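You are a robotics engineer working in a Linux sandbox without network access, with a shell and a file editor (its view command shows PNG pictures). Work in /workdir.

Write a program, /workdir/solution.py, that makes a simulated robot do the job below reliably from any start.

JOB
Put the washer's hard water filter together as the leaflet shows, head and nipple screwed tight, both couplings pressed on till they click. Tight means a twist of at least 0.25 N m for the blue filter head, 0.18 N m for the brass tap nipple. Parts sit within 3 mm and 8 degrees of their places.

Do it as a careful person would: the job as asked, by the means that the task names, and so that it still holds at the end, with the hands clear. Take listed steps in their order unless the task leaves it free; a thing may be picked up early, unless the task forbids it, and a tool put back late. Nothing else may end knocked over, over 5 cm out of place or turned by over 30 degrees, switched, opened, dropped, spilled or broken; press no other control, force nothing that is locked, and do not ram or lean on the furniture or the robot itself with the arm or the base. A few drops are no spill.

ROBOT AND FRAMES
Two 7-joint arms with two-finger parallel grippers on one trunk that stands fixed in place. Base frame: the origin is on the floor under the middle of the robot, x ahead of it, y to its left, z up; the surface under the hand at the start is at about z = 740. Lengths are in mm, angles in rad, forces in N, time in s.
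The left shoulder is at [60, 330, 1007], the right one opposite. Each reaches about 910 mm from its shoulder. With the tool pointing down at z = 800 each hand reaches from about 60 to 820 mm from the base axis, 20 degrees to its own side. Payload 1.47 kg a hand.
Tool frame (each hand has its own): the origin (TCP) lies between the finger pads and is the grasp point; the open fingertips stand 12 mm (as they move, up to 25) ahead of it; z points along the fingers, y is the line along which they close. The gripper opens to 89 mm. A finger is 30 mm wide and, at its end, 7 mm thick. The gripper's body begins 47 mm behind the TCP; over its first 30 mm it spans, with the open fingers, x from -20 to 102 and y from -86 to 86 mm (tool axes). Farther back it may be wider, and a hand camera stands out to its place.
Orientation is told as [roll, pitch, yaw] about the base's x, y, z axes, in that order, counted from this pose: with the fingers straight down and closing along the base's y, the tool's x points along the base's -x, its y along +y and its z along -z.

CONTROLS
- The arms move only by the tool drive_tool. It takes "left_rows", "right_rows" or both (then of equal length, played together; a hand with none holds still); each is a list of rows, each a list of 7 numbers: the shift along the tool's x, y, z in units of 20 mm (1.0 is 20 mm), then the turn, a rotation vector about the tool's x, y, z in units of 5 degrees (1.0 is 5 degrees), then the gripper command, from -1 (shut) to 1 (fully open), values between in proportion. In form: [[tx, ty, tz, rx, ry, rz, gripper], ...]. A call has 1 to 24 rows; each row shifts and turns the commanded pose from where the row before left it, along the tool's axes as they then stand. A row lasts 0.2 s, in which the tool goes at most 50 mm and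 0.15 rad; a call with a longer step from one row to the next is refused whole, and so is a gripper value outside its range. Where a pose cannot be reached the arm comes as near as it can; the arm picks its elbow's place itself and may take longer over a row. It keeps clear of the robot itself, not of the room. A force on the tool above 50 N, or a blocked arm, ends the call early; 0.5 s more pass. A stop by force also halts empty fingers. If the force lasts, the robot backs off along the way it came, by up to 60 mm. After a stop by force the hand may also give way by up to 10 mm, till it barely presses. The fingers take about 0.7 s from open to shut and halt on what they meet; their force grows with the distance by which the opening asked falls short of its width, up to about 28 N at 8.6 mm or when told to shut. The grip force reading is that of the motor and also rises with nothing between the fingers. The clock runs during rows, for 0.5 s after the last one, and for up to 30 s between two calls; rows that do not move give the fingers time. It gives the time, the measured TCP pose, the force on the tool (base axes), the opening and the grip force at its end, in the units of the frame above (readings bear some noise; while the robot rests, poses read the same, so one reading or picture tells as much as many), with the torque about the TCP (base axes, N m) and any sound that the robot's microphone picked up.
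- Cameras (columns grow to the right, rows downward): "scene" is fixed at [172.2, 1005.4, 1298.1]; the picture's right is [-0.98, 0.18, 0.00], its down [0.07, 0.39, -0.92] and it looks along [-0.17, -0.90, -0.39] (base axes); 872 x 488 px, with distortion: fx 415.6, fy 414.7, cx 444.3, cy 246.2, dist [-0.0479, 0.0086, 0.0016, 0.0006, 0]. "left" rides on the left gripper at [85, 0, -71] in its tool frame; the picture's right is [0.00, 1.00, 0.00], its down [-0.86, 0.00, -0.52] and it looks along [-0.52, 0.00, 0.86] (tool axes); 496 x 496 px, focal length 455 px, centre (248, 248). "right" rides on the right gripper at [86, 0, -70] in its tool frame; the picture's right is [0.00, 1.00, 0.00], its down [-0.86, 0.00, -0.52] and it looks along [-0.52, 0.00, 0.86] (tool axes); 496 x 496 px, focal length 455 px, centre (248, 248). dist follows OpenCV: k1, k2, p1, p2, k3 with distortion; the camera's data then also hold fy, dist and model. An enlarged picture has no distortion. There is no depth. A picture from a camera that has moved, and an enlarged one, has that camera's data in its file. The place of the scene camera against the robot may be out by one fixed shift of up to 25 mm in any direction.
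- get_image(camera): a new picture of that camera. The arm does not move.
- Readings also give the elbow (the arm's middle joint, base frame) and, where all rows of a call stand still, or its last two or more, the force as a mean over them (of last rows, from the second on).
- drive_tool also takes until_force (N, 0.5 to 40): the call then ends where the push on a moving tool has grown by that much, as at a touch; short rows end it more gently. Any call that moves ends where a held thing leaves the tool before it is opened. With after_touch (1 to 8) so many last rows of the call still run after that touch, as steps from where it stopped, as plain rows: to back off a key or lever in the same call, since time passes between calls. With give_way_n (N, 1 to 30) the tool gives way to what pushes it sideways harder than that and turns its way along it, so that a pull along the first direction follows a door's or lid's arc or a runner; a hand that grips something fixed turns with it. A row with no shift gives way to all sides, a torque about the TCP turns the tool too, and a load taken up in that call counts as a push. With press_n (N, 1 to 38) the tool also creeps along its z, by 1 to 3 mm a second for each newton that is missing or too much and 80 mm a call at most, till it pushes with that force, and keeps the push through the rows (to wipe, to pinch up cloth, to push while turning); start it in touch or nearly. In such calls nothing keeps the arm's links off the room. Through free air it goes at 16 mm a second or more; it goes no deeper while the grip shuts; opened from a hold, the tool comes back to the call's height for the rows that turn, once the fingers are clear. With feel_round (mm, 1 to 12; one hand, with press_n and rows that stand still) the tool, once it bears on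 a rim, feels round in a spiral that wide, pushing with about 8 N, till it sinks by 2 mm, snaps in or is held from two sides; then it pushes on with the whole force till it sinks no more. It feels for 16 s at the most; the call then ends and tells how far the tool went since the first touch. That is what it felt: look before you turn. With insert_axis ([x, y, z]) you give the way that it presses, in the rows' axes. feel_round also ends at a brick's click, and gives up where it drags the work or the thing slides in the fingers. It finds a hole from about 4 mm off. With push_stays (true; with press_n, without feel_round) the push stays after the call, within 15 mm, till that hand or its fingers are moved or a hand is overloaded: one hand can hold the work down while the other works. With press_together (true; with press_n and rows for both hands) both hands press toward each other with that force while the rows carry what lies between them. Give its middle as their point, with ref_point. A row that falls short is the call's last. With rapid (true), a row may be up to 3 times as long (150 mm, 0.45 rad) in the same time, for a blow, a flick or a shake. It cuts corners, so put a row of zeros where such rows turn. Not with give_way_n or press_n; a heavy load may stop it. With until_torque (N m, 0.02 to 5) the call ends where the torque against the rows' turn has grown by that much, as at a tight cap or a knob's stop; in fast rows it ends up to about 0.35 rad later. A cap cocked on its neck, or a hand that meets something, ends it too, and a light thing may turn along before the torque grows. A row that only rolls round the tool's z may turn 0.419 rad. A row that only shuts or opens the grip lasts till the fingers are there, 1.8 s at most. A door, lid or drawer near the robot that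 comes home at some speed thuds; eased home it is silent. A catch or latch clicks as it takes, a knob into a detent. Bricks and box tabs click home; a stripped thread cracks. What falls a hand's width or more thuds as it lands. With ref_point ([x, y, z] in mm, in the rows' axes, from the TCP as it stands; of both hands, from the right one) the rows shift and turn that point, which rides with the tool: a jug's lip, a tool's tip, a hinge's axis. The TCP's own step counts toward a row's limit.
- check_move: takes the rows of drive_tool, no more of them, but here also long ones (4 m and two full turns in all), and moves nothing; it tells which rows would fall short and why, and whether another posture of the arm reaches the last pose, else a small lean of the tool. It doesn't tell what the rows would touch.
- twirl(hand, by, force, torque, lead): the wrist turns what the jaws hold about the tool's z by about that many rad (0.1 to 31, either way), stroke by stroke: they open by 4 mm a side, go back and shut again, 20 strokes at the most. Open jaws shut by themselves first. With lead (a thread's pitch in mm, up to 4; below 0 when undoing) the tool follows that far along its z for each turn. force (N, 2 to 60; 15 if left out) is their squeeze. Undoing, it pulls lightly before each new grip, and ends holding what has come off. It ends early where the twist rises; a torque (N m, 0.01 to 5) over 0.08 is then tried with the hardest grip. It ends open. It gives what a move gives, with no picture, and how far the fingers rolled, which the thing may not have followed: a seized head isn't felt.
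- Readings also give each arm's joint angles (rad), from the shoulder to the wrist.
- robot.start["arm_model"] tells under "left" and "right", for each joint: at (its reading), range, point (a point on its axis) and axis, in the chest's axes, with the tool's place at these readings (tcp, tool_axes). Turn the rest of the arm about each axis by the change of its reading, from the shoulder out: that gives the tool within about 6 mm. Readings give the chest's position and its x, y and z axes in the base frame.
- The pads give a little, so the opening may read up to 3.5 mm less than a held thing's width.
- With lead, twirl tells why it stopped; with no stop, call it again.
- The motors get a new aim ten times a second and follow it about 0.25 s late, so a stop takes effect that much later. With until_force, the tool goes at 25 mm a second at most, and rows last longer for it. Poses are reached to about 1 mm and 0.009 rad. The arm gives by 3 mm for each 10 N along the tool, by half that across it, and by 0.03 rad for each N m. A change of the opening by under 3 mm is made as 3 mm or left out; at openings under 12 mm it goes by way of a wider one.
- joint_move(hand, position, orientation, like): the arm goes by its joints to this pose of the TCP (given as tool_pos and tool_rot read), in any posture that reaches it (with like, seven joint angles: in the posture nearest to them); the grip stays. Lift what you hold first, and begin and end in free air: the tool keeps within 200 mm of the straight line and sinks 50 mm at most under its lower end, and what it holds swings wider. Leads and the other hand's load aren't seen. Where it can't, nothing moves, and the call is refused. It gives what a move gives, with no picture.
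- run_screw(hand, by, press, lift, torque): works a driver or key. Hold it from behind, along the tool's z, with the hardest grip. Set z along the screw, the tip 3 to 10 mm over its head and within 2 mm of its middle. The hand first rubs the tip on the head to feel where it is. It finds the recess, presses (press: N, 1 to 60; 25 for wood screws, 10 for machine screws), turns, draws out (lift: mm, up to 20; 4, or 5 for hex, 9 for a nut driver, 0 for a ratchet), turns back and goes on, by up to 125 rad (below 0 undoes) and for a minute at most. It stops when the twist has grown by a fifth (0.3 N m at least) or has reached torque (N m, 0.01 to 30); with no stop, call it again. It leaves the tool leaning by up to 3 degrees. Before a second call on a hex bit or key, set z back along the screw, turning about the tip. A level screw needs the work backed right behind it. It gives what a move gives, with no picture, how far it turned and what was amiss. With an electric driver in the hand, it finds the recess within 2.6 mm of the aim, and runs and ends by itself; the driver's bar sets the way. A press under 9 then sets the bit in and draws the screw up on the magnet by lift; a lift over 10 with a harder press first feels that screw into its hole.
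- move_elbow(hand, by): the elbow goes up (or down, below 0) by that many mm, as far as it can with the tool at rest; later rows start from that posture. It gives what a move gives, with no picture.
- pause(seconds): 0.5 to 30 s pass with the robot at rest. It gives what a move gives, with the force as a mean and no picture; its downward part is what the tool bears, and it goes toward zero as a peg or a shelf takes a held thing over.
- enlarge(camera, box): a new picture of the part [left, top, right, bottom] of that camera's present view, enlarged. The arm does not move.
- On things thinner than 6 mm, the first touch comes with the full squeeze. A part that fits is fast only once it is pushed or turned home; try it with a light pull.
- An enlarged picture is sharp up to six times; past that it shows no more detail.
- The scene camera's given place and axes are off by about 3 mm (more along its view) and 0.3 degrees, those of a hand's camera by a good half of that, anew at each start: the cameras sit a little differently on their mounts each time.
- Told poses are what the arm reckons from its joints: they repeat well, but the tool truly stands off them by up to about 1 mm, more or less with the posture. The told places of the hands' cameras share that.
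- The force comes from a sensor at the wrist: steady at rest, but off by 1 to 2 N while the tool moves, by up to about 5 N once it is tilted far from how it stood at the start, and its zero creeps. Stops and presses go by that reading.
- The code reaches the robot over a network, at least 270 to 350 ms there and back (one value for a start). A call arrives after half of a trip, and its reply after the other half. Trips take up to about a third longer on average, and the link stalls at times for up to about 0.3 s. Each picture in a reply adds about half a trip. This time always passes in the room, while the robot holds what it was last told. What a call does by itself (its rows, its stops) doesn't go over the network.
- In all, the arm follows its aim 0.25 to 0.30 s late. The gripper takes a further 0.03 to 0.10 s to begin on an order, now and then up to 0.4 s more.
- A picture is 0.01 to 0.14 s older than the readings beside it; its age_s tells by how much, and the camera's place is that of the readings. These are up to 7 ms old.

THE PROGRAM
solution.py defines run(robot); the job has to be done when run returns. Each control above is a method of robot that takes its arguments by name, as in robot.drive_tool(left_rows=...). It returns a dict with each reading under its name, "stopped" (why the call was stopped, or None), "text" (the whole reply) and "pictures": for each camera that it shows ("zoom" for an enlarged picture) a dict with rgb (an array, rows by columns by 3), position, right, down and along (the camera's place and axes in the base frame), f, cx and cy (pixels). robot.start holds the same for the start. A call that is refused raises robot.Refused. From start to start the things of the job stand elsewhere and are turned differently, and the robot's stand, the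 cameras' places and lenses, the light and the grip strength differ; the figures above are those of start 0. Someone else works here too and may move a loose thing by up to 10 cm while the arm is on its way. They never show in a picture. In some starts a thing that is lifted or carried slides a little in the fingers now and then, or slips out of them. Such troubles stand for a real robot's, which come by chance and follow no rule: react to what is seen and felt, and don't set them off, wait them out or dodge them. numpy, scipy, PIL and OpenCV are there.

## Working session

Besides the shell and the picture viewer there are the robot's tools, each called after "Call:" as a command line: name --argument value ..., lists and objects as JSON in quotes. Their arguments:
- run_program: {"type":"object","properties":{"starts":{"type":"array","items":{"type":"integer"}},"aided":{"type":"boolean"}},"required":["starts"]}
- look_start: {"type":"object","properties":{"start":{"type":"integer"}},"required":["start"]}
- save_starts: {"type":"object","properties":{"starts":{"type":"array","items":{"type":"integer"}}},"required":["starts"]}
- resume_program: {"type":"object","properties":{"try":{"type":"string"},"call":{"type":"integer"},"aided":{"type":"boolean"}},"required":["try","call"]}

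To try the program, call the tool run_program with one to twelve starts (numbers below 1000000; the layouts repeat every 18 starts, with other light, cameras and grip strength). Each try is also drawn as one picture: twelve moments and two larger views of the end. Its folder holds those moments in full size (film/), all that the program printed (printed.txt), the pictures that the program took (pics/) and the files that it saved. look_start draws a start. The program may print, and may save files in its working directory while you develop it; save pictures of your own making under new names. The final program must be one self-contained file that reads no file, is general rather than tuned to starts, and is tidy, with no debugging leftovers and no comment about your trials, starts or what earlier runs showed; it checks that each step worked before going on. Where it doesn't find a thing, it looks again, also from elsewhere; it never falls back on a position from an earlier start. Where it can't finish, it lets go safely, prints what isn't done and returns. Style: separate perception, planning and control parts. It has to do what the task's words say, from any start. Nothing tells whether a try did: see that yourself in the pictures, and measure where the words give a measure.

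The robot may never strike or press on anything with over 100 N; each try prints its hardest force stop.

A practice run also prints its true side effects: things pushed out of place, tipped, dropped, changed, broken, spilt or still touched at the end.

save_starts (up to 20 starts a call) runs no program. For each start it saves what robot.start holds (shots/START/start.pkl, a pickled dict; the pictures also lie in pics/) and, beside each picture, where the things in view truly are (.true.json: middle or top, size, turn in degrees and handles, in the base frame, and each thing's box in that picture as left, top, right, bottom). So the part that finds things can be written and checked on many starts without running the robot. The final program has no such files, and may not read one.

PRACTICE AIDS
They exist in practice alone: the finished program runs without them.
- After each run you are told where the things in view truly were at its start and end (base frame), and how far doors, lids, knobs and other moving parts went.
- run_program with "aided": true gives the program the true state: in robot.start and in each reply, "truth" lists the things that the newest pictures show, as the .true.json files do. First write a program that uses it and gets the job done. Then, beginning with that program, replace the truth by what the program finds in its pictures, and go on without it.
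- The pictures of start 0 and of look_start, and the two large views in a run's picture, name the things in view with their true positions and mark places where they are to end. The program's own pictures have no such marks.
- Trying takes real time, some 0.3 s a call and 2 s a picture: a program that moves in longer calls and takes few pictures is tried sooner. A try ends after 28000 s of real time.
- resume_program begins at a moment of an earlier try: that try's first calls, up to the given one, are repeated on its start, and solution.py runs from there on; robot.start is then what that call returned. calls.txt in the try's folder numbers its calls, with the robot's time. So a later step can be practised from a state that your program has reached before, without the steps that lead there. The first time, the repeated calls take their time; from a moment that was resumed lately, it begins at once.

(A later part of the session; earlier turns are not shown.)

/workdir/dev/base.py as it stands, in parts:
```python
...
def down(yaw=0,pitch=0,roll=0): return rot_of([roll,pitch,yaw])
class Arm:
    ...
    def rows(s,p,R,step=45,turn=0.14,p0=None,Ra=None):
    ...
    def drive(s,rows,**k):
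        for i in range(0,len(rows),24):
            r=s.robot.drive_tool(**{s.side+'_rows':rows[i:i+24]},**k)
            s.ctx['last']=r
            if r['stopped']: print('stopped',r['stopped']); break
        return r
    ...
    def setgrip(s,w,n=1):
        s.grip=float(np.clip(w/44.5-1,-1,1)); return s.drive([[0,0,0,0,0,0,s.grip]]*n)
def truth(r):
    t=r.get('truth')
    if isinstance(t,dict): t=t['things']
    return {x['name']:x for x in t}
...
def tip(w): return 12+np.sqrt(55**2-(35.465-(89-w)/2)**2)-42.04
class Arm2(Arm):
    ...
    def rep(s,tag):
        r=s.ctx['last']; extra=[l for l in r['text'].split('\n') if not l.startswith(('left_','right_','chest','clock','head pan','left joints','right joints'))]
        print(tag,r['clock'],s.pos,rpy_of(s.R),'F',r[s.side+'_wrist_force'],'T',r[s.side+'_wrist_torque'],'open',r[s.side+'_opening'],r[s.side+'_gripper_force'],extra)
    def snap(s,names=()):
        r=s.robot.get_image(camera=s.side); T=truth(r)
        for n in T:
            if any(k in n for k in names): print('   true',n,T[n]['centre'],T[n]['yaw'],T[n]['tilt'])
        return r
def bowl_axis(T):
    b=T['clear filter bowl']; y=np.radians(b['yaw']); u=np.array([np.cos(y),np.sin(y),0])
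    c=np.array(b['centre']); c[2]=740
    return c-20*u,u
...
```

```bash
cd /workdir; cat dev/geo0.py dev/solid0.py dev/mont.py; cat solution.py | tail -80
```

```text
import numpy as np, cv2, json
from PIL import Image
from scipy.spatial.transform import Rotation as Rot
def load(path):
    d=json.load(open(path.replace('.png','.json')))
    d={k:(np.array(v,float) if isinstance(v,list) else v) for k,v in d.items()}
    d['rgb']=np.array(Image.open(path).convert('RGB')); return d
def unit(v): v=np.asarray(v,float); return v/np.linalg.norm(v,axis=-1,keepdims=True)
class View:
    def __init__(s,p):
        s.pos=np.array(p['position'],float); s.R=np.array([p['right'],p['down'],p['along']],float)
        s.f=p['f']; s.c=np.array([p['cx'],p['cy']])-0.5; s.rgb=p['rgb']
    def project(s,P):
        q=(P-s.pos)@s.R.T; return s.c+s.f*q[...,:2]/q[...,2:]
    def ray(s,uv):
        q=(np.asarray(uv,float)-s.c)/s.f; return unit(np.concatenate([q,np.ones(q.shape[:-1]+(1,))],-1)@s.R)
    def on_plane(s,uv,z):
        d=s.ray(uv); return s.pos+d*((z-s.pos[2])/d[...,2:])
def frame(axis):
    a=unit(axis); u=unit(np.cross([0,1,0] if abs(a[1])<.9 else [1,0,0],a)); return np.array([u,np.cross(a,u),a]).T
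def circle(o,axis,r,h,n=120):
    F=frame(axis); t=np.linspace(0,2*np.pi,n)
    return o+np.stack([r*np.cos(t),r*np.sin(t),h+0*t],1)@F.T
def draw(v,o,axis,prof,scale=2):
    im=cv2.resize(v.rgb,None,fx=scale,fy=scale,interpolation=cv2.INTER_CUBIC)
    im=(255*(im/255.)**.75).astype(np.uint8)
    for r,h in prof:
        for p in (v.project(circle(o,axis,r,h))+.5)*scale-.5:
            cv2.circle(im,(int(round(p[0])),int(round(p[1]))),0,(255,0,255),-1)
    return im
from geo0 import *
from scipy.ndimage import map_coordinates
from scipy.optimize import least_squares
class Solid:
    # profile: list of (r,h,crease) counter-clockwise in (r,h): bottom axis -> outside -> top
    def __init__(s,prof):
        p=np.array(prof,float); s.p=p[:,:2]; s.crease=p[:,2]>0
        d=np.roll(s.p,-1,0)-s.p; s.len=np.linalg.norm(d,axis=1); s.n=np.stack([d[:,1],-d[:,0]],1)/np.maximum(s.len,1e-9)[:,None]
        s.h0=s.p[:,1].min()-1
        s.occ=np.zeros((int((s.p[:,1].max()-s.h0+2)*10),int(s.p[:,0].max()*10+20)),np.uint8)
        cv2.fillPoly(s.occ,[np.round((s.p-[0,s.h0])*10).astype(np.int32)],1)
        s.occ=cv2.erode(s.occ,np.ones((3,3),np.uint8))
    def edges(s,eye,spacing=1.0):
        """returns list idx info: (vertex i, frac, phi, kind)"""
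        rho,phc,zc=np.hypot(eye[0],eye[1]),np.arctan2(eye[1],eye[0]),eye[2]
        I=[];Fr=[];Ph=[];K=[]
        N=len(s.p)
        for i,(r,h) in enumerate(s.p):
            if r>.5:
                ph=np.linspace(0,2*np.pi,max(12,int(2*np.pi*r/spacing)),endpoint=False)
                a,b=[s.n[j,0]*(rho*np.cos(ph-phc)-r)+s.n[j,1]*(zc-h)>0 for j in (i-1,i)]
                keep=(a^b)|(a&b&s.crease[i]); ph=ph[keep]
                I+=[i]*len(ph);Fr+=[0]*len(ph);Ph+=list(ph);K+=[0]*len(ph)
            if s.n[i,0]>.1 and s.len[i]>1.5:
                c=(s.n[i,0]*r-s.n[i,1]*(zc-h))/(s.n[i,0]*max(rho,1e-6))
                if abs(c)<1:
                    m=max(1,int(s.len[i]/spacing)); fr=(np.arange(m)+.5)/m
                    for sg in (-1,1):
                        I+=[i]*m;Fr+=list(fr);Ph+=[phc+sg*np.arccos(c)]*m;K+=[1]*m
        I,Fr,Ph,K=map(np.array,(I,Fr,Ph,K))
        P,T=s.points(s.p,I,Fr,Ph,K)
        t=np.concatenate([np.arange(.4,4,.4),np.arange(4,60,1.)])
        Q=P[:,None]+unit(eye-P)[:,None]*t[:,None]
        ri=np.minimum(np.round(np.hypot(Q[...,0],Q[...,1])*10).astype(int),s.occ.shape[1]-1); hi=np.clip(np.round((Q[...,2]-s.h0)*10).astype(int),0,s.occ.shape[0]-1)
        vis=~s.occ[hi,ri].any(1)
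        return I[vis],Fr[vis],Ph[vis],K[vis]
    @staticmethod
    def points(p,I,Fr,Ph,K):
        d=np.roll(p,-1,0)-p; q=p[I]+d[I]*Fr[:,None]; c,sn=np.cos(Ph),np.sin(Ph)
        P=np.stack([q[:,0]*c,q[:,0]*sn,q[:,1]],1)
        T=np.where(K[:,None]==0,np.stack([-sn,c,0*c],1),np.stack([d[I,0]*c,d[I,0]*sn,d[I,1]],1))
        return P,unit(T)
def find_edges(img,uv,n,rng):
    t=np.arange(-rng-1,rng+1.01,.5)
    S=uv[:,None]+n[:,None]*t[:,None]
    v=cv2.remap(img,S[...,0].astype(np.float32),S[...,1].astype(np.float32),cv2.INTER_LINEAR,borderMode=cv2.BORDER_REPLICATE)
    g=np.linalg.norm(v[:,4:]-v[:,:-4],axis=2); t=t[2:-2]
    k=np.argmax(g*np.exp(-(t/rng)**2),1)
    return t[k],g[np.arange(len(k)),k]
def fit(views,model,x0,prior,ranges=(25,18,12,8,6,4,4,3,3)):
    """model(x,j)-> profile, origin, axis"""
    x=np.array(x0,float); imgs=[cv2.GaussianBlur(np.sqrt(v.rgb.astype(np.float32)),(0,0),1.0) for v in views]
    for rng in ranges:
        obs=[]
        for j,v in enumerate(views):
            prof,o,a=model(x,j); S=Solid(prof); F=frame(a); e=S.edges((v.pos-o)@F,.7)
            P,T=S.points(S.p,*e); uv=v.project(o+P@F.T); tg=unit(v.project(o+(P+.1*T)@F.T)-uv); n=tg[:,::-1]*[1,-1]
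            d,g=find_edges(imgs[j],uv,n,rng); w=np.minimum(g/.8,1)*((uv>3)&(uv<492)).all(1)
            obs.append((e,uv+n*d[:,None],n,w))
        pr=np.array(prior,float) if rng<10 else np.where(np.array(prior)>2.5,prior,1e-3)
        def res(x):
            out=[(x-x0)/pr]
            for j,v in enumerate(views):
                prof,o,a=model(x,j); e,tgt,n,w=obs[j]
                P,_=Solid.points(np.array(prof)[:,:2],*e)
                out.append(((v.project(o+P@frame(a).T)-tgt)*n).sum(1)*w)
            return np.concatenate(out)
        x=least_squares(res,x,loss='soft_l1',f_scale=.7).x
    ims=[]
    for j,v in enumerate(views):
        prof,o,a=model(x,j); S=Solid(prof); F=frame(a); e=S.edges((v.pos-o)@F,.7); P,T=S.points(S.p,*e)
        im=(255*(v.rgb/255.)**.75).astype(np.uint8)
        for p in v.project(o+P@F.T): cv2.circle(im,(int(round(p[0])),int(round(p[1]))),0,(255,0,255),-1)
        ims.append(im)
    return x,ims
import sys
from PIL import Image, ImageDraw
def mont(files,out,cols=3,size=496,rot=True,gain=1.0):
    n=len(files); rows=(n+cols-1)//cols
    W=Image.new('RGB',(cols*size,rows*size))
    for i,f in enumerate(files):
        im=Image.open(f).convert('RGB')
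        if rot: im=im.rotate(180)
        im.thumbnail((size,size))
        if gain!=1: im=im.point(lambda v:int(255*(v/255)**(1/gain)))
        ImageDraw.Draw(im).text((3,3),f.split('/')[-1],fill=(255,255,0))
        W.paste(im,(size*(i%cols),size*(i//cols)))
    W.save(out)
if __name__=='__main__':
    import argparse
    a=argparse.ArgumentParser(); a.add_argument('f',nargs='+'); a.add_argument('-o',default='/tmp/a.png'); a.add_argument('-c',type=int,default=3); a.add_argument('-s',type=int,default=496); a.add_argument('-n',action='store_true'); a.add_argument('-g',type=float,default=1.0)
    a=a.parse_args(); mont(a.f,a.o,a.c,a.s,not a.n,a.g)
    z=d@pic['along']
    return np.stack([pic['cx']+pic['f']*(d@pic['right'])/z, pic['cy']+pic['f']*(d@pic['down'])/z],-1)
CAMP=np.array([85.,0,-71]); CAMA=np.array([-0.518,0,0.855])
def look_pose(target,dist,yaw,elev):
    """camera looks at target from dist, heading yaw, elev = angle below horizontal"""
    R=down(yaw,elev-np.radians(58.8))
    cam=np.array(target,float)-dist*(R@CAMA)
    return cam-R@CAMP,R
def zoom_at(robot,cam,pic,P,half_mm):
    c=proj(pic,P); d=np.linalg.norm(np.array(P)-pic['position']); h=max(pic['f']*half_mm/d,20)
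    c=np.clip(c,h,496-h)
    return robot.enlarge(camera=cam,box=[float(c[0]-h),float(c[1]-h),float(c[0]+h),float(c[1]+h)])
class Kin:
    def __init__(s,m,chest):
        s.at=np.array(m['at']); s.lim=np.array(m['range']); s.pt=np.array(m['point'])+chest; s.ax=np.array(m['axis']); s.ax/=np.linalg.norm(s.ax,axis=1)[:,None]
        s.tcp=np.array(m['tcp'])+chest; s.R=Rot.from_matrix(np.array(m['tool_axes']).T).as_matrix()
    def fk(s,q):
        Rs=Rot.from_rotvec(s.ax*(np.array(q)-s.at)[:,None]).as_matrix()
        R=np.eye(3);t=np.zeros(3);P=[];A=[]
        for i in range(7):
            P.append(R@s.pt[i]+t);A.append(R@s.ax[i])
            t=t+R@(s.pt[i]-Rs[i]@s.pt[i]);R=R@Rs[i]
        return R@s.tcp+t,R@s.R,np.array(P),np.array(A)
    def ik(s,p,R,q,it=60,pull=0.3):
        q=np.array(q,float)
        for k in range(it):
            t,Rq,P,A=s.fk(q)
            e=np.r_[(p-t)/300,Rot.from_matrix(R@Rq.T).as_rotvec()]
            J=np.vstack([np.cross(A,t-P).T/300,A.T])
            Ji=J.T@np.linalg.inv(J@J.T+1e-3*np.eye(6))
            n=np.zeros(7); n[2]=-q[2]*pull*(k<it-8)
            d=Ji@e+n-Ji@(J@n)
            q=np.clip(q+d*min(1,.4/max(1e-9,abs(d).max())),s.lim[:,0]+.02,s.lim[:,1]-.02)
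        return q,np.linalg.norm(e)*300
np.set_printoptions(precision=2,suppress=True,linewidth=160)
def tip(w): return 12+np.sqrt(55**2-(35.465-(89-w)/2)**2)-42.04
class Arm2(Arm):
    def __init__(s,robot,side,ctx):
        super().__init__(robot,side,ctx)
        m=robot.start.get('arm_model') or pickle.loads(ARMM)
        s.K=Kin(m[side],np.array([0,0,1007.])); s.sg=1 if side=='right' else -1
        s.grip=float(np.clip(robot.start[side+'_opening']/44.5-1,-1,1))
    @property
    def q(s): return np.array(s.ctx['last'][s.side+'_joint angles'])
    def solve(s,p,R):
        p=np.array(p,float); w=p-246*R[:,2]; th=np.arctan2(w[1]+330*s.sg,w[0]-60)
        best=None
        for j7 in (-2,0,2):
            q,e=s.K.ik(p,R,[s.sg*th,0.2,0,1.7,0,1.2,j7])
            if best is None or e<best[1]-.5: best=(q,e)
        return best
    def heading(s,p): return np.arctan2(p[1]+330*s.sg,p[0]-60)
    def jm(s,p,R):
        q,e=s.solve(p,R); t0=s.ctx['last']['clock']
        r=s.robot.joint_move(hand=s.side,position=[float(v) for v in p],orientation=[float(v) for v in rpy_of(R)],like=[float(v) for v in q])
        s.ctx['last']=r
        print('jm',s.side,'e',round(e,1),'dq',s.q-q,'dp',s.pos-p,'dt',round(r['clock']-t0,1),r['stopped'])
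        return r
    def rep(s,tag):
        r=s.ctx['last']; extra=[l for l in r['text'].split('\n') if not l.startswith(('left_','right_','chest','clock','head pan','left joints','right joints'))]
        print(tag,r['clock'],s.pos,rpy_of(s.R),'F',r[s.side+'_wrist_force'],'T',r[s.side+'_wrist_torque'],'open',r[s.side+'_opening'],r[s.side+'_gripper_force'],extra)
    def snap(s,names=()):
        r=s.robot.get_image(camera=s.side); T=truth(r)
        for n in T:
            if any(k in n for k in names): print('   true',n,T[n]['centre'],T[n]['yaw'],T[n]['tilt'])
        return r
def bowl_axis(T):
    b=T['clear filter bowl']; y=np.radians(b['yaw']); u=np.array([np.cos(y),np.sin(y),0])
    c=np.array(b['centre']); c[2]=740
    return c-20*u,u
ARMM= b'\x80\x04\x95\xad\x06\x00\x00\x00\x00\x00\x00}\x94(\x8c\x04left\x94}\x94(\x8c\x02at\x94]\x94(G?\xde\xa6\xa0\x12Y\x9e\xd8G\xbf\xb9laR*o?G?\xa41z\xccN\xf8\x8cG?\xfe\xaer\xda\x12/\xadG?pl\xca-\xb6\x1b\xb0G?\xf5,\xf9]N\x8f\xb0G\xc0\x04\xfe($\x0bx\x03e\x8c\x05range\x94]\x94(]\x94(G\xc0\x08oD\x91)\x88\x90G@\x08oD\x91)\x88\x90e]\x94(G\xc0\x002V\xff\xc1\x15\xdfG@\x00y\xd5\xe4\xa3\x83\'e]\x94(G\xc0\x08oD\x91)\x88\x90G@\x08oD\x91)\x88\x90e]\x94(G\xbf\xaa\xce\xee\x0f<\xb3\xe5G@\tE\xbc\x01\xa3n/e]\x94(G\xc0\x08oD\x91)\x88\x90G@\x08oD\x91)\x88\x90e]\x94(G\xbf\xfa\x87i\xec,\xe4eG@\x08\xda\x80If{_e]\x94(G\xc0\x08oD\x91)\x88\x90G@\x08oD\x91)\x88\x90ee\x8c\x05point\x94]\x94(]\x94(G@N\x00\x00\x00\x00\x00\x00G@t\xa0\x00\x00\x00\x00\x00G\x00\x00\x00\x00\x00\x00\x00\x00e]\x94(G@N\x00\x00\x00\x00\x00\x00G@t\xa0\x00\x00\x00\x00\x00G\x00\x00\x00\x00\x00\x00\x00\x00e]\x94(G@A\x19\x99\x99\x99\x99\x9aG@uvfffffG@r9\x99\x99\x99\x99\x9ae]\x94(G@S\xe6fffffG@s\xd8\x00\x00\x00\x00\x00G@r\x8c\xcc\xcc\xcc\xcc\xcde]\x94(G@x\x08\x00\x00\x00\x00\x00G@a\xf333333G@r\x00\x00\x00\x00\x00\x00e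]\x94(G@x\x08\x00\x00\x00\x00\x00G@a\xf333333G@r\x00\x00\x00\x00\x00\x00e]\x94(G@|)\x99\x99\x99\x99\x9aG@Z\x80\x00\x00\x00\x00\x00G@g\xe0\x00\x00\x00\x00\x00ee\x8c\x04axis\x94]\x94(]\x94(G\x00\x00\x00\x00\x00\x00\x00\x00G\x00\x00\x00\x00\x00\x00\x00\x00G\xbf\xf0\x00\x00\x00\x00\x00\x00e]\x94(G?\xdd\x7fb\xb6\xae}VG?\xecffffffG\x00\x00\x00\x00\x00\x00\x00\x00e]\x94(G?\xb6\x87+\x02\x0cI\xbaG\xbf\xa7e\xfd\x8a\xda\xb9\xf5G\xbf\xef\xd7\xdb\xf4\x87\xfc\xb9e]\x94(G?\xdf\xb4\xa23\x9c\x0e\xbfG?\xeb\xccc\xf1A \\G?o\xf2\xe4\x8e\x8aq\xdee]\x94(G\xbf\xea\xf7e\xfd\x8a\xda\xbaG?\xde\xb0 \xc4\x9b\xa5\xe3G?\xcf\\(\xf5\xc2\x8f\\e]\x94(G?\xdf\xa7\x86\xc2&\x80\x9dG?\xeb\xcf\xaa\xcd\x9e\x83\xe4G?\x1a6\xe2\xeb\x1cC-e]\x94(G?\x1a6\xe2\xeb\x1cC-G\xbf*6\xe2\xeb\x1cC-G?\xf0\x00\x00\x00\x00\x00\x00ee\x8c\x06slides\x94]\x94(\x89\x89\x89\x89\x89\x89\x89e\x8c\x03tcp\x94]\x94(G@|)\x99\x99\x99\x99\x9aG@Z\x86fffffG@D\x99\x99\x99\x99\x99\x9ae\x8c\ttool_axes\x94]\x94(]\x94(G\xbf\xf0\x00\x00\x00\x00\x00\x00G\xbf*6\xe2\xeb\x1cC-G?\x1a6\xe2\xeb\x1cC-e]\x94(G\xbf*6\xe2\xeb\x1cC-G?\xf0\x00\x00\x00\x00\x00\x00G?*6\xe2\xeb\x1cC-e]\x94(G\xbf\x1a6\xe2\xeb\x1cC-G?*6\xe2\xeb\x1cC-G\xbf\xf0\x00\x00\x00\x00\x00\x00eeu\x8c\x05right\x94}\x94(h\x03]\x94(G\xbf\xf0*y\xbb\xad\xc0\x98G\xbf\xec\x06\xa2\xb1pO\xf4G?\xe9e+\xd3\xc3a\x13G@\x01\x9aK\xdb\xa0\xa5\'G?\xe2\x8f\x1d>\xd5\'\xe5G?\xfa\x13\x9e\xad\xd5\x90\xc1G@\x05\xf9\x13\xe8\x14P\xf0eh\x05]\x94(]\x94(G\xc0\x08oD\x91)\x88\x90G@\x08oD\x91)\x88\x90e]\x94(G\xc0\x002V\xff\xc1\x15\xdfG@\x00y\xd5\xe4\xa3\x83\'e]\x94(G\xc0\x08oD\x91)\x88\x90G@\x08oD\x91)\x88\x90e]\x94(G\xbf\xaa\xce\xee\x0f<\xb3\xe5G@\tE\xbc\x01\xa3n/e]\x94(G\xc0\x08oD\x91)\x88\x90G@\x08oD\x91)\x88\x90e]\x94(G\xbf\xfa\x87i\xec,\xe4eG@\x08\xda\x80If{_e]\x94(G\xc0\x08oD\x91)\x88\x90G@\x08oD\x91)\x88\x90eeh\x0e]\x94(]\x94(G@N\x00\x00\x00\x00\x00\x00G\xc0t\xa0\x00\x00\x00\x00\x00G\x00\x00\x00\x00\x00\x00\x00\x00e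]\x94(G@N\x00\x00\x00\x00\x00\x00G\xc0t\xa0\x00\x00\x00\x00\x00G\x00\x00\x00\x00\x00\x00\x00\x00e]\x94(G\xc0M\xcc\xcc\xcc\xcc\xcc\xcdG\xc0al\xcc\xcc\xcc\xcc\xcdG@gs33333e]\x94(G\xc0.\xcc\xcc\xcc\xcc\xcc\xcdG\xc0ap\x00\x00\x00\x00\x00G@j\xfc\xcc\xcc\xcc\xcc\xcde]\x94(G@s\x91\x99\x99\x99\x99\x9aG\xc0l\xcc\xcc\xcc\xcc\xcc\xcdG@r\xc9\x99\x99\x99\x99\x9ae]\x94(G@s\x91\x99\x99\x99\x99\x9aG\xc0l\xcc\xcc\xcc\xcc\xcc\xcdG@r\xc9\x99\x99\x99\x99\x9ae]\x94(G@w\xf1\x99\x99\x99\x99\x9aG\xc0p9\x99\x99\x99\x99\x9aG@ip\x00\x00\x00\x00\x00eeh\x17]\x94(]\x94(G\x00\x00\x00\x00\x00\x00\x00\x00G\x00\x00\x00\x00\x00\x00\x00\x00G?\xf0\x00\x00\x00\x00\x00\x00e]\x94(G?\xeb\x1a\x9f\xbev\xc8\xb4G?\xe1\x02\x0cI\xba^5G\x00\x00\x00\x00\x00\x00\x00\x00e]\x94(G\xbf\xda\x1f\xf2\xe4\x8e\x8arG?\xe4\xd1\xb7\x17X\xe2\x19G?\xe4~($\x0bx\x03e]\x94(G?\xd6{\xb2\xfe\xc5m]G?\xe8M\x01:\x92\xa3\x05G\xbf\xe1\x85\x1e\xb8Q\xeb\x85e]\x94(G?\xed|\x1b\xdaQ\x19\xceG\xbf\xd8\x96\xbb\x98\xc7\xe2\x82G?\xad\xd9\x7fb\xb6\xae}e]\x94(G?\xd8\xa23\x9c\x0e\xbe\xe0G?\xed\x897K\xc6\xa7\xf0G\xbf@bM\xd2\xf1\xa9\xfce]\x94(G\xbfJ6\xe2\xeb\x1cC-G\xbf*6\xe2\xeb\x1cC-G\xbf\xf0\x00\x00\x00\x00\x00\x00eeh ]\x94(\x89\x89\x89\x89\x89\x89\x89eh"]\x94(G@w\xf0\x00\x00\x00\x00\x00G\xc0p;33333G@J\xd9\x99\x99\x99\x99\x9aeh$]\x94(]\x94(G\xbf\xf0\x00\x00\x00\x00\x00\x00G?\x1a6\xe2\xeb\x1cC-G?J6\xe2\xeb\x1cC-e]\x94(G?\x1a6\xe2\xeb\x1cC-G?\xf0\x00\x00\x00\x00\x00\x00G\xbf*6\xe2\xeb\x1cC-e]\x94(G\xbfJ6\xe2\xeb\x1cC-G\xbf*6\xe2\xeb\x1cC-G\xbf\xf0\x00\x00\x00\x00\x00\x00eeuu.'
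def run(robot):
    ctx={'last':robot.start}
    L=Arm2(robot,'left',ctx);A=Arm2(robot,'right',ctx)
    p,R=look_pose([480,-250,990],450,-1.35,np.radians(8)); print(p)
    L.jm(p,R)
    for yaw,w in ((-1.35-np.pi/2,89),(-1.35,89),(-1.35,62),(-1.35,20)):
        A.jm([480,-250,920],down(yaw)); A.setgrip(w); print(A.pos,rpy_of(A.R))
        pic=robot.get_image(camera='left')['pictures']['left']
        zoom_at(robot,'left',pic,[480,-250,1010],135)
```

View /workdir/start0/pics/000_scene.png

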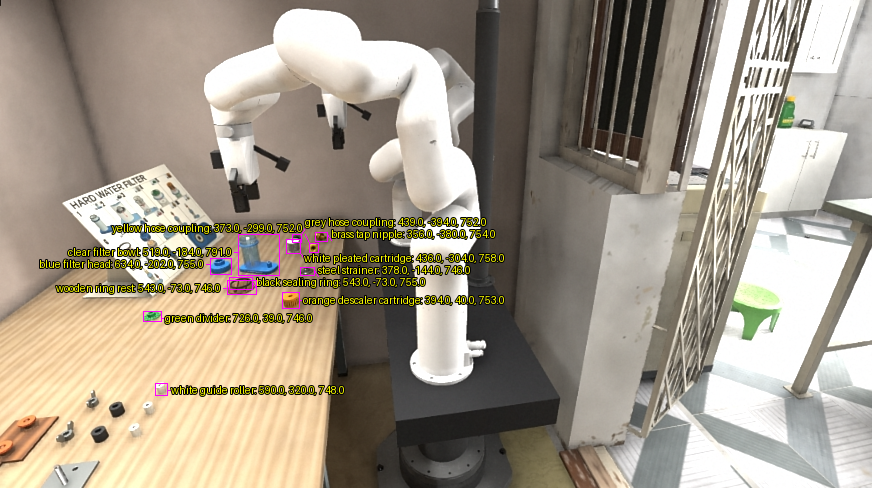

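```bash
cd /workdir; ls runs/010_start3 runs/011_start3; cat runs/011_start3/printed.txt | head -60; cat shots/3/pics/000_scene.true.json | head -c 3000
```

```text
runs/010_start3:
calls.txt
film
film.png
pics
printed.txt
solution.py

runs/011_start3:
calls.txt
film
film.png
pics
printed.txt
solution.py
jm right e 0.0 dq [-0.03  0.    0.02 -0.    0.01  0.   -0.01] dp [ 0.8 -0.9 -0.4] dt 2.3 None
grip 165.2 [404.  -80.8 767.9] [ 0.   -0.01 -0.38] F [-0.2, 0.1, 0.0] T [-0.01, -0.02, -0.01] open 54.8 27.6 []
stopped stopped in row 7 (right hand): the force on the tool changed by as much as was asked; the commanded pose now lies on the row's line, as far along as the tool got
in 171.3 [ 447.6 -190.6  868. ] [ 0.    0.   -0.26] F [-0.6, 0.1, -0.3] T [0.02, -0.1, 0.02] open 54.8 28.3 ["stopped in row 7 (right hand): the force on the tool changed by as much as was asked; the commanded pose now lies on the row's line, as far along as the tool got"]
   true clear filter bowl [428.0, -190.0, 791.0] 178.0 0
   true blue filter head [448.0, -191.0, 856.0] -91.0 0
stroke 176.0 [ 449.4 -189.9  865.1] [0.   0.   1.15] F [0.0, 0.9, 6.4] T [-0.05, 0.09, 0.05] open 54.8 28.5 []
   true clear filter bowl [430.0, -188.0, 791.0] 175.0 0
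   true blue filter head [450.0, -190.0, 853.0] -10.0 0
stroke 189.0 [ 450.2 -190.6  857.8] [-0.   -0.    1.15] F [-3.5, -2.3, 15.4] T [-0.12, 0.07, 0.06] open 54.8 28.4 []
   true clear filter bowl [431.0, -187.0, 791.0] 173.0 0
   true blue filter head [451.0, -190.0, 851.0] 70.0 0
stroke 202.6 [ 451.8 -191.1  847.3] [-0.    0.    1.15] F [-0.4, -2.7, 15.3] T [-0.19, 0.2, 0.29] open 54.5 27.5 []
   true clear filter bowl [462.0, -171.0, 791.0] 64.0 0
   true blue filter head [453.0, -189.0, 849.0] 150.0 0
stopped stopped in row 13 (right hand): the torque grew by the amount asked; the commanded pose is now the measured one
stroke 216.0 [ 453.2 -189.3  836.2] [-0.    0.01 -3.02] F [-0.5, -0.5, 0.5] T [0.02, -0.03, 0.0] open 54.5 27.5 ['stopped in row 13 (right hand): the torque grew by the amount asked; the commanded pose is now the measured one']
   true clear filter bowl [452.0, -209.0, 791.0] -64.0 0
   true blue filter head [443.0, -191.0, 849.0] 26.0 0
{"time_s": 0.0, "things": [{"name": "clear filter bowl", "centre": [427.0, -190.0, 791.0], "size": [108.0, 58.0, 102.0], "yaw": 178.0, "tilt": 0, "foot_top_z": [740.0, 842.0], "box": [496, 225, 526, 282]}, {"name": "steel strainer", "centre": [597.0, -159.0, 746.0], "size": [38.0, 38.0, 12.0], "yaw": -6.0, "tilt": 0, "foot_top_z": [740.0, 752.0], "box": [482, 205, 497, 216]}, {"name": "white pleated cartridge", "centre": [421.0, 139.0, 758.0], "size": [37.0, 37.0, 36.0], "yaw": 92.0, "tilt": 0, "foot_top_z": [740.0, 776.0], "box": [365, 255, 382, 275]}, {"name": "green divider", "centre": [458.0, 62.0, 746.0], "size": [38.0, 38.0, 12.0], "yaw": -132.0, "tilt": 0, "foot_top_z": [740.0, 752.0], "box": [400, 249, 415, 262]}, {"name": "orange descaler cartridge", "centre": [541.0, 236.0, 753.0], "size": [37.0, 37.0, 26.0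], "yaw": -10.0, "tilt": 0, "foot_top_z": [740.0, 766.0], "box": [332, 219, 349, 237]}, {"name": "black sealing ring", "centre": [571.0, 31.0, 755.0], "size": [55.0, 55.0, 5.0], "yaw": -74.0, "tilt": 0, "foot_top_z": [753.0, 758.0], "box": [409, 208, 430, 225]}, {"name": "red screen washer", "centre": [475.0, -271.0, 747.0], "size": [20.0, 20.0, 14.0], "yaw": -19.0, "tilt": 0, "foot_top_z": [740.0, 754.0], "box": [534, 242, 542, 250]}, {"name": "blue filter head", "centre": [404.0, -81.0, 755.0], "size": [55.0, 55.0, 31.0], "yaw": -97.0, "tilt": 0, "foot_top_z": [740.0, 771.0], "box": [454, 259, 478, 282]}, {"name": "brass tap nipple", "centre": [616.0, -211.0, 754.0], "size": [28.0, 28.0, 38.0], "yaw": 177.0, "tilt": 92, "foot_top_z": [739.0, 768.0], "box": [503, 194, 513, 208]}, {"name": "yellow hose coupling", "centre": [438.0, -383.0, 752.0], "size": [27.0, 27.0, 46.0], "yaw": 170.0, "tilt": 100, "foot_top_z": [731.0, 772.0]}, {"name": "grey hose coupling", "centre": [586.0, -359.0, 752.0], "size": [27.0, 27.0, 46.0], "yaw": -152.0, "tilt": 100, "foot_top_z": [731.0, 772.0], "box": [553, 203, 572, 214]}, {"name": "wooden ring rest", "centre": [571.0, 31.0, 746.0], "size": [72.0, 72.0, 13.0], "yaw": -74.0, "tilt": 0, "foot_top_z": [740.0, 753.0], "box": [406, 210, 433, 230]}, {"name": "leaflet", "centre": [825.0, -19.0, 873.0], "size": [420.0, 193.0, 265.0], "yaw": -70.0, "tilt": 0, "foot_top_z": [740.0, 1005.0], "box": [363, 50, 512, 195]}]}
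```

```bash
cd /workdir; cat > dev/base2.py <<'EOF'
import time
class Arm3(Arm2):
    def __init__(s,robot,side,ctx):
        super().__init__(robot,side,ctx); s.sync()
    def sync(s): s.cp,s.cR=s.pos,s.R
    def go(s,p,R=None,step=45,turn=0.14,**k):
        R=s.cR if R is None else R; p=np.array(p,float)
        r=s.drive(s.rows(p,R,step,turn,s.cp,s.cR),**k)
        if r['stopped'] or 'press_n' in k or 'give_way_n' in k: s.sync()
        else: s.cp,s.cR=p,R
        if 'short' in r['text'] or 'reach' in r['text']: s.rep('SHORT')
        return r
    def jm(s,p,R):
        r=super().jm(p,R); s.cp,s.cR=np.array(p,float),R; return r
    def by(s,d,**k): return s.go(s.cp+np.array(d,float),**k)
    def roll(s,a,dz=0,step=.4,**k): 
        n=int(np.ceil(abs(a)/step))
        r=s.drive([[0,0,dz/n/20,0,0,a/n/np.radians(5),s.grip]]*n,**k)
        if r['stopped'] or 'press_n' in k or 'give_way_n' in k: s.sync()
        else: s.cp=s.cp+dz*s.cR[:,2]; s.cR=s.cR@Rot.from_rotvec([0,0,a]).as_matrix()
        return r
def pose(cam_dir,lean=0):
    """camera side points toward cam_dir (deg); lean>0: hand leans to the camera side"""
    return down(np.radians(cam_dir)+np.pi,-np.radians(lean))
EOF
python3 - <<'EOF'
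exec(open('dev/base.py').read()); exec(open('dev/base2.py').read())
print(pose(90,30)); print(pose(0,0))
EOF
cat dev/base.py dev/base2.py > solution.py; cat >> solution.py <<'EOF'
def run(robot):
    ctx={'last':robot.start}
    L=Arm3(robot,'left',ctx);A=Arm3(robot,'right',ctx)
    A.rep('start')
    ax=np.array([447.7,-190.6,0]); up=np.array([0,0,1.])
    A.jm(ax+up*930,pose(-90+0,0)); A.setgrip(75)
    A.go(ax+up*(815+tip(55)),step=20); A.setgrip(45); A.rep('bowl grip')
    A.by([0,0,12],step=6)
    new=np.array([490,-130,0.])
    A.go(new+up*A.cp[2],pose(-90-50,0),step=15,turn=.1)
    A.by([0,0,-16],step=2,until_force=3); A.rep('down'); A.setgrip(75)
    A.roll(np.radians(-60)) if False else None
    A.by([0,0,90])
    T=truth(A.snap(['bowl','ring']))
    ax,u=bowl_axis(T); ax[2]=0
    A.jm([404,-81,900],pose(-90,0)); A.go([404,-81,746+tip(55)],step=25); A.setgrip(40); A.rep('head grip')
    A.go([404,-81,900]); A.go(ax+up*900); A.go(ax+up*876,step=10); A.by([0,0,-14],step=2,until_force=3); A.rep('head on')
    A.setgrip(66)
    A.snap(['bowl','head'])
    d=np.degrees(np.arctan2(u[1],u[0])); R=pose(d,30)
    corner=ax+u*54+up*742.0
    p=corner-15*R[:,0]-tip(58)*R[:,2]; print('hold',p)
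    L.jm(p-80*R[:,2]+u*20,R); L.setgrip(76); L.go(p-40*R[:,2]); L.go(p,step=5,until_force=5); L.rep('at base'); L.setgrip(40); L.rep('hold')
    T=truth(L.snap(['bowl','head'])); robot.get_image(camera='scene')
    ax,u=bowl_axis(T); ax[2]=0
    z=A.cp[2]
    A.go(ax+up*z,pose(d-180+80,0),turn=.14); A.rep('back')
    for k in range(12):
        A.setgrip(40); A.rep('grip')
        r=A.roll(np.radians(110),dz=3*110/360,step=.2,until_torque=.25); A.rep('stroke'); print('   L',ctx['last']['left_wrist_force'],ctx['last']['left_wrist_torque'])
        if r['stopped']: break
        A.setgrip(66); A.roll(np.radians(-110)); A.snap(['bowl','head'])
    A.snap(['bowl','head'])
EOF
```

```text
[[ 0.    1.   -0.  ]
 [ 0.87 -0.   -0.5 ]
 [-0.5   0.   -0.87]]
[[ 1. -0.  0.]
 [-0. -1.  0.]
 [ 0.  0. -1.]]
```

Call:
resume_program --try "010_start3" --call 111 --aided true

```text
start 3: the program ran to its end; ended at 299 s after 88 calls; force stops 1, the hardest at 50 N; side effects: filter bowl is still touched; picture: runs/013_start3/film.png
truly, at the start (base frame, mm): clear filter bowl middle [427.0, -190.0, 791.0], turned 178.0 degrees; steel strainer middle [597.0, -159.0, 746.0], turned -6.0 degrees; white pleated cartridge middle [421.0, 139.0, 758.0], turned 92.0 degrees; green divider middle [458.0, 62.0, 746.0], turned -132.0 degrees; orange descaler cartridge middle [541.0, 236.0, 753.0], turned -10.0 degrees; black sealing ring middle [571.0, 31.0, 755.0], turned -74.0 degrees; red screen washer middle [475.0, -271.0, 747.0], turned -19.0 degrees; blue filter head middle [404.0, -81.0, 755.0], turned -97.0 degrees; brass tap nipple middle [616.0, -211.0, 754.0], turned 177.0 degrees; yellow hose coupling middle [438.0, -383.0, 752.0], turned 170.0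 degrees; grey hose coupling middle [586.0, -359.0, 752.0], turned -152.0 degrees; wooden ring rest middle [571.0, 31.0, 746.0], turned -74.0 degrees; leaflet middle [825.0, -19.0, 873.0], turned -70.0 degrees
truly, at the end (base frame, mm): clear filter bowl middle [483.0, -117.0, 791.0], turned 129.0 degrees; steel strainer middle [495.0, -132.0, 758.0], turned -48.0 degrees; white pleated cartridge middle [495.0, -133.0, 782.0], turned 12.0 degrees; green divider middle [495.0, -132.0, 806.0], turned 154.0 degrees; orange descaler cartridge middle [495.0, -133.0, 825.0], turned -101.0 degrees; black sealing ring middle [495.0, -133.0, 828.0], turned -81.0 degrees; red screen washer middle [475.0, -271.0, 747.0], turned -19.0 degrees; blue filter head middle [412.0, -75.0, 755.0], turned -96.0 degrees; brass tap nipple middle [616.0, -211.0, 754.0], turned 177.0 degrees; yellow hose coupling middle [438.0, -383.0, 752.0], turned 170.0 degrees; grey hose coupling middle [586.0, -359.0, 752.0], turned -152.0 degrees; leaflet middle [825.0, -19.0, 873.0], turned -70.0 degrees
ter bowl [483.0, -117.0, 791.0] 129.0 0
   true blue filter head [413.0, -75.0, 755.0] -96.0 0
grip 259.2 [ 497.2 -130.2  868.8] [ 0.    0.03 -2.65] F [-0.4, 0.2, 0.0] T [-0.03, -0.07, 0.02] open 40.0 0.0 ['stops so far: 1, the hardest at 50 N']
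stroke 262.0 [ 497.5 -130.   867.5] [-0.03 -0.    1.71] F [-0.5, 0.3, -0.1] T [-0.03, -0.08, 0.0] open 39.6 0.0 ['stops so far: 1, the hardest at 50 N']
   L [-0.3, -1.7, 0.0] [0.08, -0.13, 0.12]
   true clear filter bowl [483.0, -117.0, 791.0] 129.0 0
   true blue filter head [413.0, -75.0, 755.0] -96.0 0
grip 266.7 [ 497.4 -129.9  867.6] [ 0.01  0.03 -2.66] F [-0.3, 0.5, 0.0] T [-0.06, -0.05, 0.01] open 39.6 0.1 ['stops so far: 1, the hardest at 50 N']
stroke 269.6 [ 497.7 -129.9  866.8] [-0.03 -0.    1.71] F [-0.7, 0.3, 0.4] T [-0.05, -0.06, 0.01] open 40.0 0.4 ['stops so far: 1, the hardest at 50 N']
   L [-0.6, -1.6, 0.4] [0.12, -0.15, 0.13]
   true clear filter bowl [483.0, -117.0, 791.0] 129.0 0
   true blue filter head [413.0, -75.0, 755.0] -96.0 0
grip 274.3 [ 497.7 -129.7  866.8] [ 0.01  0.03 -2.65] F [-0.4, 0.4, -0.1] T [-0.04, -0.06, 0.01] open 39.6 0.1 ['stops so far: 1, the hardest at 50 N']
stroke 277.2 [ 497.6 -130.   866.7] [-0.03 -0.    1.71] F [-0.4, -0.7, 2.7] T [-0.1, -0.02, 0.02] open 40.0 0.2 ['stops so far: 1, the hardest at 50 N']
   L [-0.5, -1.4, 0.6] [0.24, -0.03, 0.15]
   true clear filter bowl [483.0, -117.0, 791.0] 129.0 0
   true blue filter head [413.0, -75.0, 755.0] -96.0 0
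grip 282.3 [ 497.3 -130.3  866.1] [ 0.    0.03 -2.65] F [0.0, -0.2, 1.0] T [-0.05, -0.09, 0.03] open 40.0 1.1 ['stops so far: 1, the hardest at 50 N']
stroke 285.1 [ 497.4 -130.6  866. ] [-0.02  0.    1.71] F [0.1, -1.8, 4.7] T [-0.09, 0.03, 0.03] open 40.0 0.4 ['stops so far: 1, the hardest at 50 N']
   L [-2.0, 0.0, 1.0] [0.12, -0.07, 0.11]
   true clear filter bowl [483.0, -117.0, 791.0] 129.0 0
   true blue filter head [412.0, -75.0, 755.0] -96.0 0
grip 290.7 [ 497.9 -129.7  866.1] [ 0.01  0.03 -2.66] F [-0.4, -0.4, 2.7] T [-0.06, -0.05, 0.01] open 40.0 0.3 ['stops so far: 1, the hardest at 50 N']
stroke 294.4 [ 498.  -131.4  866. ] [-0.02 -0.    1.71] F [-0.9, -2.8, 7.1] T [-0.15, 0.1, 0.1] open 40.4 0.9 ['stops so far: 1, the hardest at 50 N']
   L [-2.7, -0.4, 0.3] [0.16, -0.07, 0.13]
   true clear filter bowl [483.0, -117.0, 791.0] 129.0 0
   true blue filter head [412.0, -75.0, 755.0] -96.0 0
   true clear filter bowl [483.0, -117.0, 791.0] 129.0 0
   true blue filter head [412.0, -75.0, 755.0] -96.0 0
```

```bash
cd /workdir; head -40 runs/013_start3/printed.txt | cut -c1-330
```

```text
start 155.0 [ 447.  -191.3  930.3] [-0.    0.01 -0.66] F [-0.3, 0.2, -0.3] T [-0.03, -0.04, 0.01] open 15.9 0.1 ['taken']
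jm right e 0.0 dq [-0.05 -0.    0.05  0.    0.01 -0.   -0.01] dp [0.2 0.  0. ] dt 5.8 None
bowl grip 165.5 [ 447.6 -190.7  836.6] [0.   0.   1.57] F [0.3, 0.1, -0.2] T [-0.02, 0.01, 0.02] open 54.8 25.3 []
stopped stopped in row 8 (right hand): the force on the tool changed by as much as was asked; the commanded pose now lies on the row's line, as far along as the tool got
down 171.8 [ 490.1 -129.9  836.6] [0.   0.   0.69] F [-0.3, 0.3, -2.3] T [-0.04, -0.06, 0.01] open 54.8 24.8 ["stopped in row 8 (right hand): the force on the tool changed by as much as was asked; the commanded pose now lies on the row's line, as far along as the tool got"]
   true clear filter bowl [479.0, -114.0, 791.0] 128.0 0
   true black sealing ring [491.0, -130.0, 828.0] -83.0 0
   true wooden ring rest [573.0, 32.0, 746.0] -74.0 0
jm right e 0.0 dq [-0.16 -0.    0.17 -0.    0.01 -0.   -0.  ] dp [-0.1  0.1 -0.1] dt 2.3 None
stopped stopped in row 1 (right hand): the force on the tool passed its limit at 50 N (the readings are from after the stop); the commanded pose is now the measured one
head grip 180.1 [408.4 -76.8 779.9] [-0.04 -0.01  1.57] F [-0.8, 0.5, 1.7] T [-0.01, -0.05, 0.01] open 50.0 0.1 ['stops so far: 1, the hardest at 50 N', 'stopped in row 1 (right hand): the force on the tool passed its limit at 50 N (the readings are from after the stop); the commanded pose is now the measured one']
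head on 186.7 [ 492.7 -127.7  875. ] [-0.03 -0.01  1.57] F [-0.3, 0.2, 0.1] T [-0.02, -0.04, 0.0] open 39.6 0.1 ['stops so far: 1, the hardest at 50 N']
   true clear filter bowl [485.0, -113.0, 791.0] 126.0 0
   true blue filter head [413.0, -75.0, 755.0] -96.0 0
hold [459.54 -89.09 767.87]
jm left e 0.4 dq [-0.03  0.    0.02 -0.   -0.07  0.    0.05] dp [-0.4   0.51  0.15] dt 3.1 None
at base 196.5 [459.8 -88.9 768.1] [-0.   -0.52 -0.91] F [-0.6, -1.6, -0.8] T [0.13, -0.1, 0.14] open 76.0 0.0 ['stops so far: 1, the hardest at 50 N']
hold 197.9 [460.  -88.6 768.5] [-0.   -0.52 -0.9 ] F [0.5, -0.8, 0.2] T [0.13, -0.11, 0.18] open 58.0 28.1 ['stops so far: 1, the hardest at 50 N']
   true clear filter bowl [483.0, -117.0, 791.0] 130.0 0
   true blue filter head [413.0, -75.0, 755.0] -96.0 0
back 202.6 [ 497.4 -130.   876.1] [ 0.01  0.03 -2.65] F [-0.3, 0.2, 0.1] T [-0.03, -0.04, 0.01] open 65.6 0.0 ['stops so far: 1, the hardest at 50 N']
grip 204.1 [ 497.6 -129.9  875.8] [ 0.01  0.03 -2.66] F [-0.3, 0.2, -0.2] T [-0.02, -0.02, 0.01] open 40.0 0.1 ['stops so far: 1, the hardest at 50 N']
stroke 206.9 [ 497.6 -129.9  874.5] [-0.03 -0.    1.71] F [-0.1, 0.3, -0.1] T [-0.02, -0.03, 0.01] open 39.6 0.1 ['stops so far: 1, the hardest at 50 N']
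   L [-0.3, -1.4, 0.6] [0.13, -0.13, 0.11]
   true clear filter bowl [483.0, -117.0, 791.0] 130.0 0
   true blue filter head [413.0, -75.0, 755.0] -96.0 0
grip 211.8 [ 497.7 -129.5  875. ] [ 0.01  0.03 -2.65] F [-0.5, 0.1, 0.0] T [-0.02, -0.06, 0.0] open 40.0 0.1 ['stops so far: 1, the hardest at 50 N']
stroke 214.6 [ 497.4 -129.5  874. ] [-0.03 -0.    1.71] F [-0.5, 0.2, -0.4] T [-0.02, -0.06, 0.01] open 39.6 0.0 ['stops so far: 1, the hardest at 50 N']
   L [-0.4, -1.5, 0.5] [0.11, -0.1, 0.11]
   true clear filter bowl [483.0, -117.0, 791.0] 129.0 0
   true blue filter head [413.0, -75.0, 755.0] -96.0 0
grip 219.3 [ 497.3 -129.6  873.9] [ 0.01  0.03 -2.66] F [-0.5, 0.3, -0.1] T [-0.04, -0.09, 0.0] open 40.0 0.0 ['stops so far: 1, the hardest at 50 N']
stroke 222.3 [ 497.6 -129.4  872.8] [-0.03 -0.    1.71] F [-0.4, 0.1, -0.2] T [0.0, -0.06, 0.02] open 39.6 0.0 ['stops so far: 1, the hardest at 50 N']
   L [-0.7, -1.3, 1.0] [0.17, -0.07, 0.14]
   true clear filter bowl [483.0, -117.0, 791.0] 129.0 0
   true blue filter head [413.0, -75.0, 755.0] -96.0 0
grip 227.5 [ 497.4 -129.5  873. ] [ 0.01  0.03 -2.65] F [-0.4, 0.2, -0.2] T [-0.03, -0.04, 0.01] open 40.0 0.1 ['stops so far: 1, the hardest at 50 N']
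stroke 230.3 [ 497.1 -129.8  871.9] [-0.03 -0.    1.71] F [-0.4, 0.3, -0.2] T [-0.03, -0.07, 0.01] open 39.6 0.0 ['stops so far: 1, the hardest at 50 N']
   L [-0.4, -1.4, 0.4] [0.11, -0.08, 0.11]
   true clear filter bowl [483.0, -117.0, 791.0] 129.0 0
```

View /workdir/runs/013_start3/film.png

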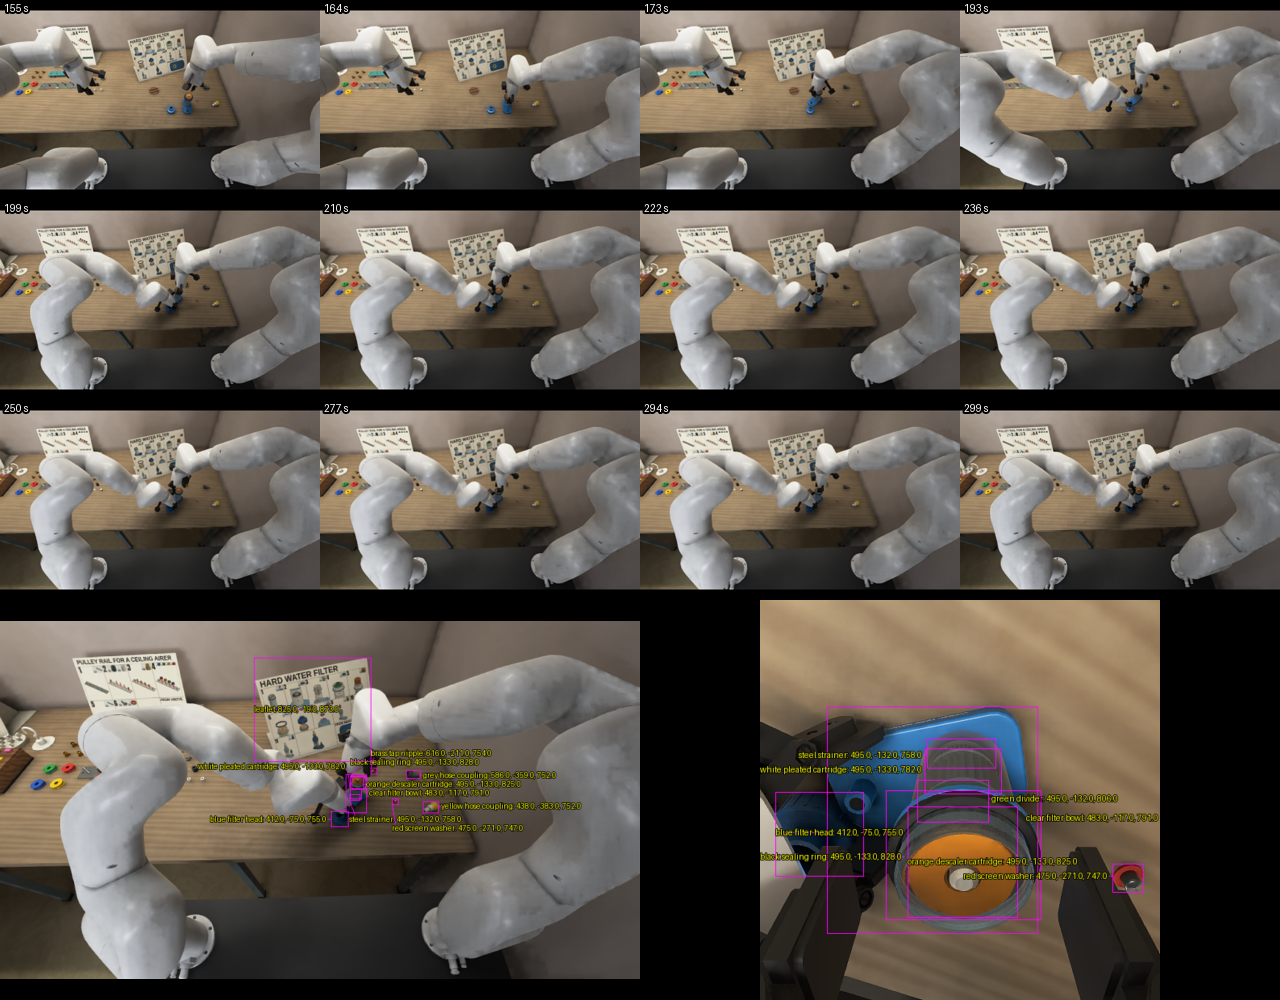

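```bash
cd /workdir; cat >> dev/base2.py <<'EOF'
UP=np.array([0,0,1.])
def xy(t): return np.array([t[0],t[1],0.])
def hold(L,ax,u):
    d=np.degrees(np.arctan2(u[1],u[0])); R=pose(d,30)
    p=xy(ax)+u*54+UP*742.0-15*R[:,0]-tip(58)*R[:,2]
    L.jm(p-80*R[:,2]+u*20,R); L.setgrip(76); L.go(p-30*R[:,2]); L.go(p,step=5,until_force=5); L.setgrip(40); L.rep('hold')
def screw(A,w,torque,pitch,n=12,ang=130,names=('bowl','head')):
    for k in range(n):
        A.setgrip(w-15)
        r=A.roll(np.radians(ang),dz=pitch*ang/360,step=.2,until_torque=torque); A.rep('stroke'); print('   L',r['left_wrist_force'],r['left_wrist_torque'])
        if r['stopped']: break
        A.setgrip(w+10); A.roll(np.radians(-ang))
        if k%2==0: A.snap(names)
    A.snap(names)
EOF
cat dev/base.py dev/base2.py > solution.py; cat >> solution.py <<'EOF'
def run(robot):
    ctx={'last':robot.start}
    L=Arm3(robot,'left',ctx);A=Arm3(robot,'right',ctx)
    ax=np.array([447.7,-190.6,0]); up=UP
    A.jm(ax+up*930,pose(0,0)); A.setgrip(75)
    A.go(ax+up*(815+tip(55)),step=20); A.setgrip(45); A.rep('bowl grip')
    A.by([0,0,12],step=6)
    new=np.array([500,-140,0.])
    A.go(new+up*A.cp[2],pose(-88,0),step=15,turn=.1)
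    A.by([0,0,-16],step=2,until_force=3); A.rep('down'); A.setgrip(75)
    A.by([0,0,90])
    T=truth(A.snap(['bowl','ring']))
    ax,u=bowl_axis(T); ax=new
    A.jm([404,-81,900],pose(0,0)); A.go([404,-81,746+tip(55)],step=25); A.setgrip(40); A.rep('head grip')
    A.go([404,-81,900]); A.go(ax+up*900); A.go(ax+up*876,step=10); A.by([0,0,-14],step=2,until_force=3); A.rep('head on')
    A.setgrip(66)
    A.snap(['bowl','head'])
    hold(L,ax,u)
    T=truth(A.snap(['bowl','head']))
    ax=xy(T['blue filter head']['centre'])
    A.go(ax+up*A.cp[2],pose(0,0)); 
    screw(A,55,.22,3)
    for k in range(6):
        A.roll(np.radians(2),step=.2); r=robot.pause(seconds=.5); ctx['last']=r; A.rep('more')
        if abs(r['right_wrist_torque'][2])>.45: break
    A.snap(['bowl','head'])
    A.setgrip(70); A.by([0,0,60]); A.snap(['bowl','head'])
EOF
```

```text
(no output)
```

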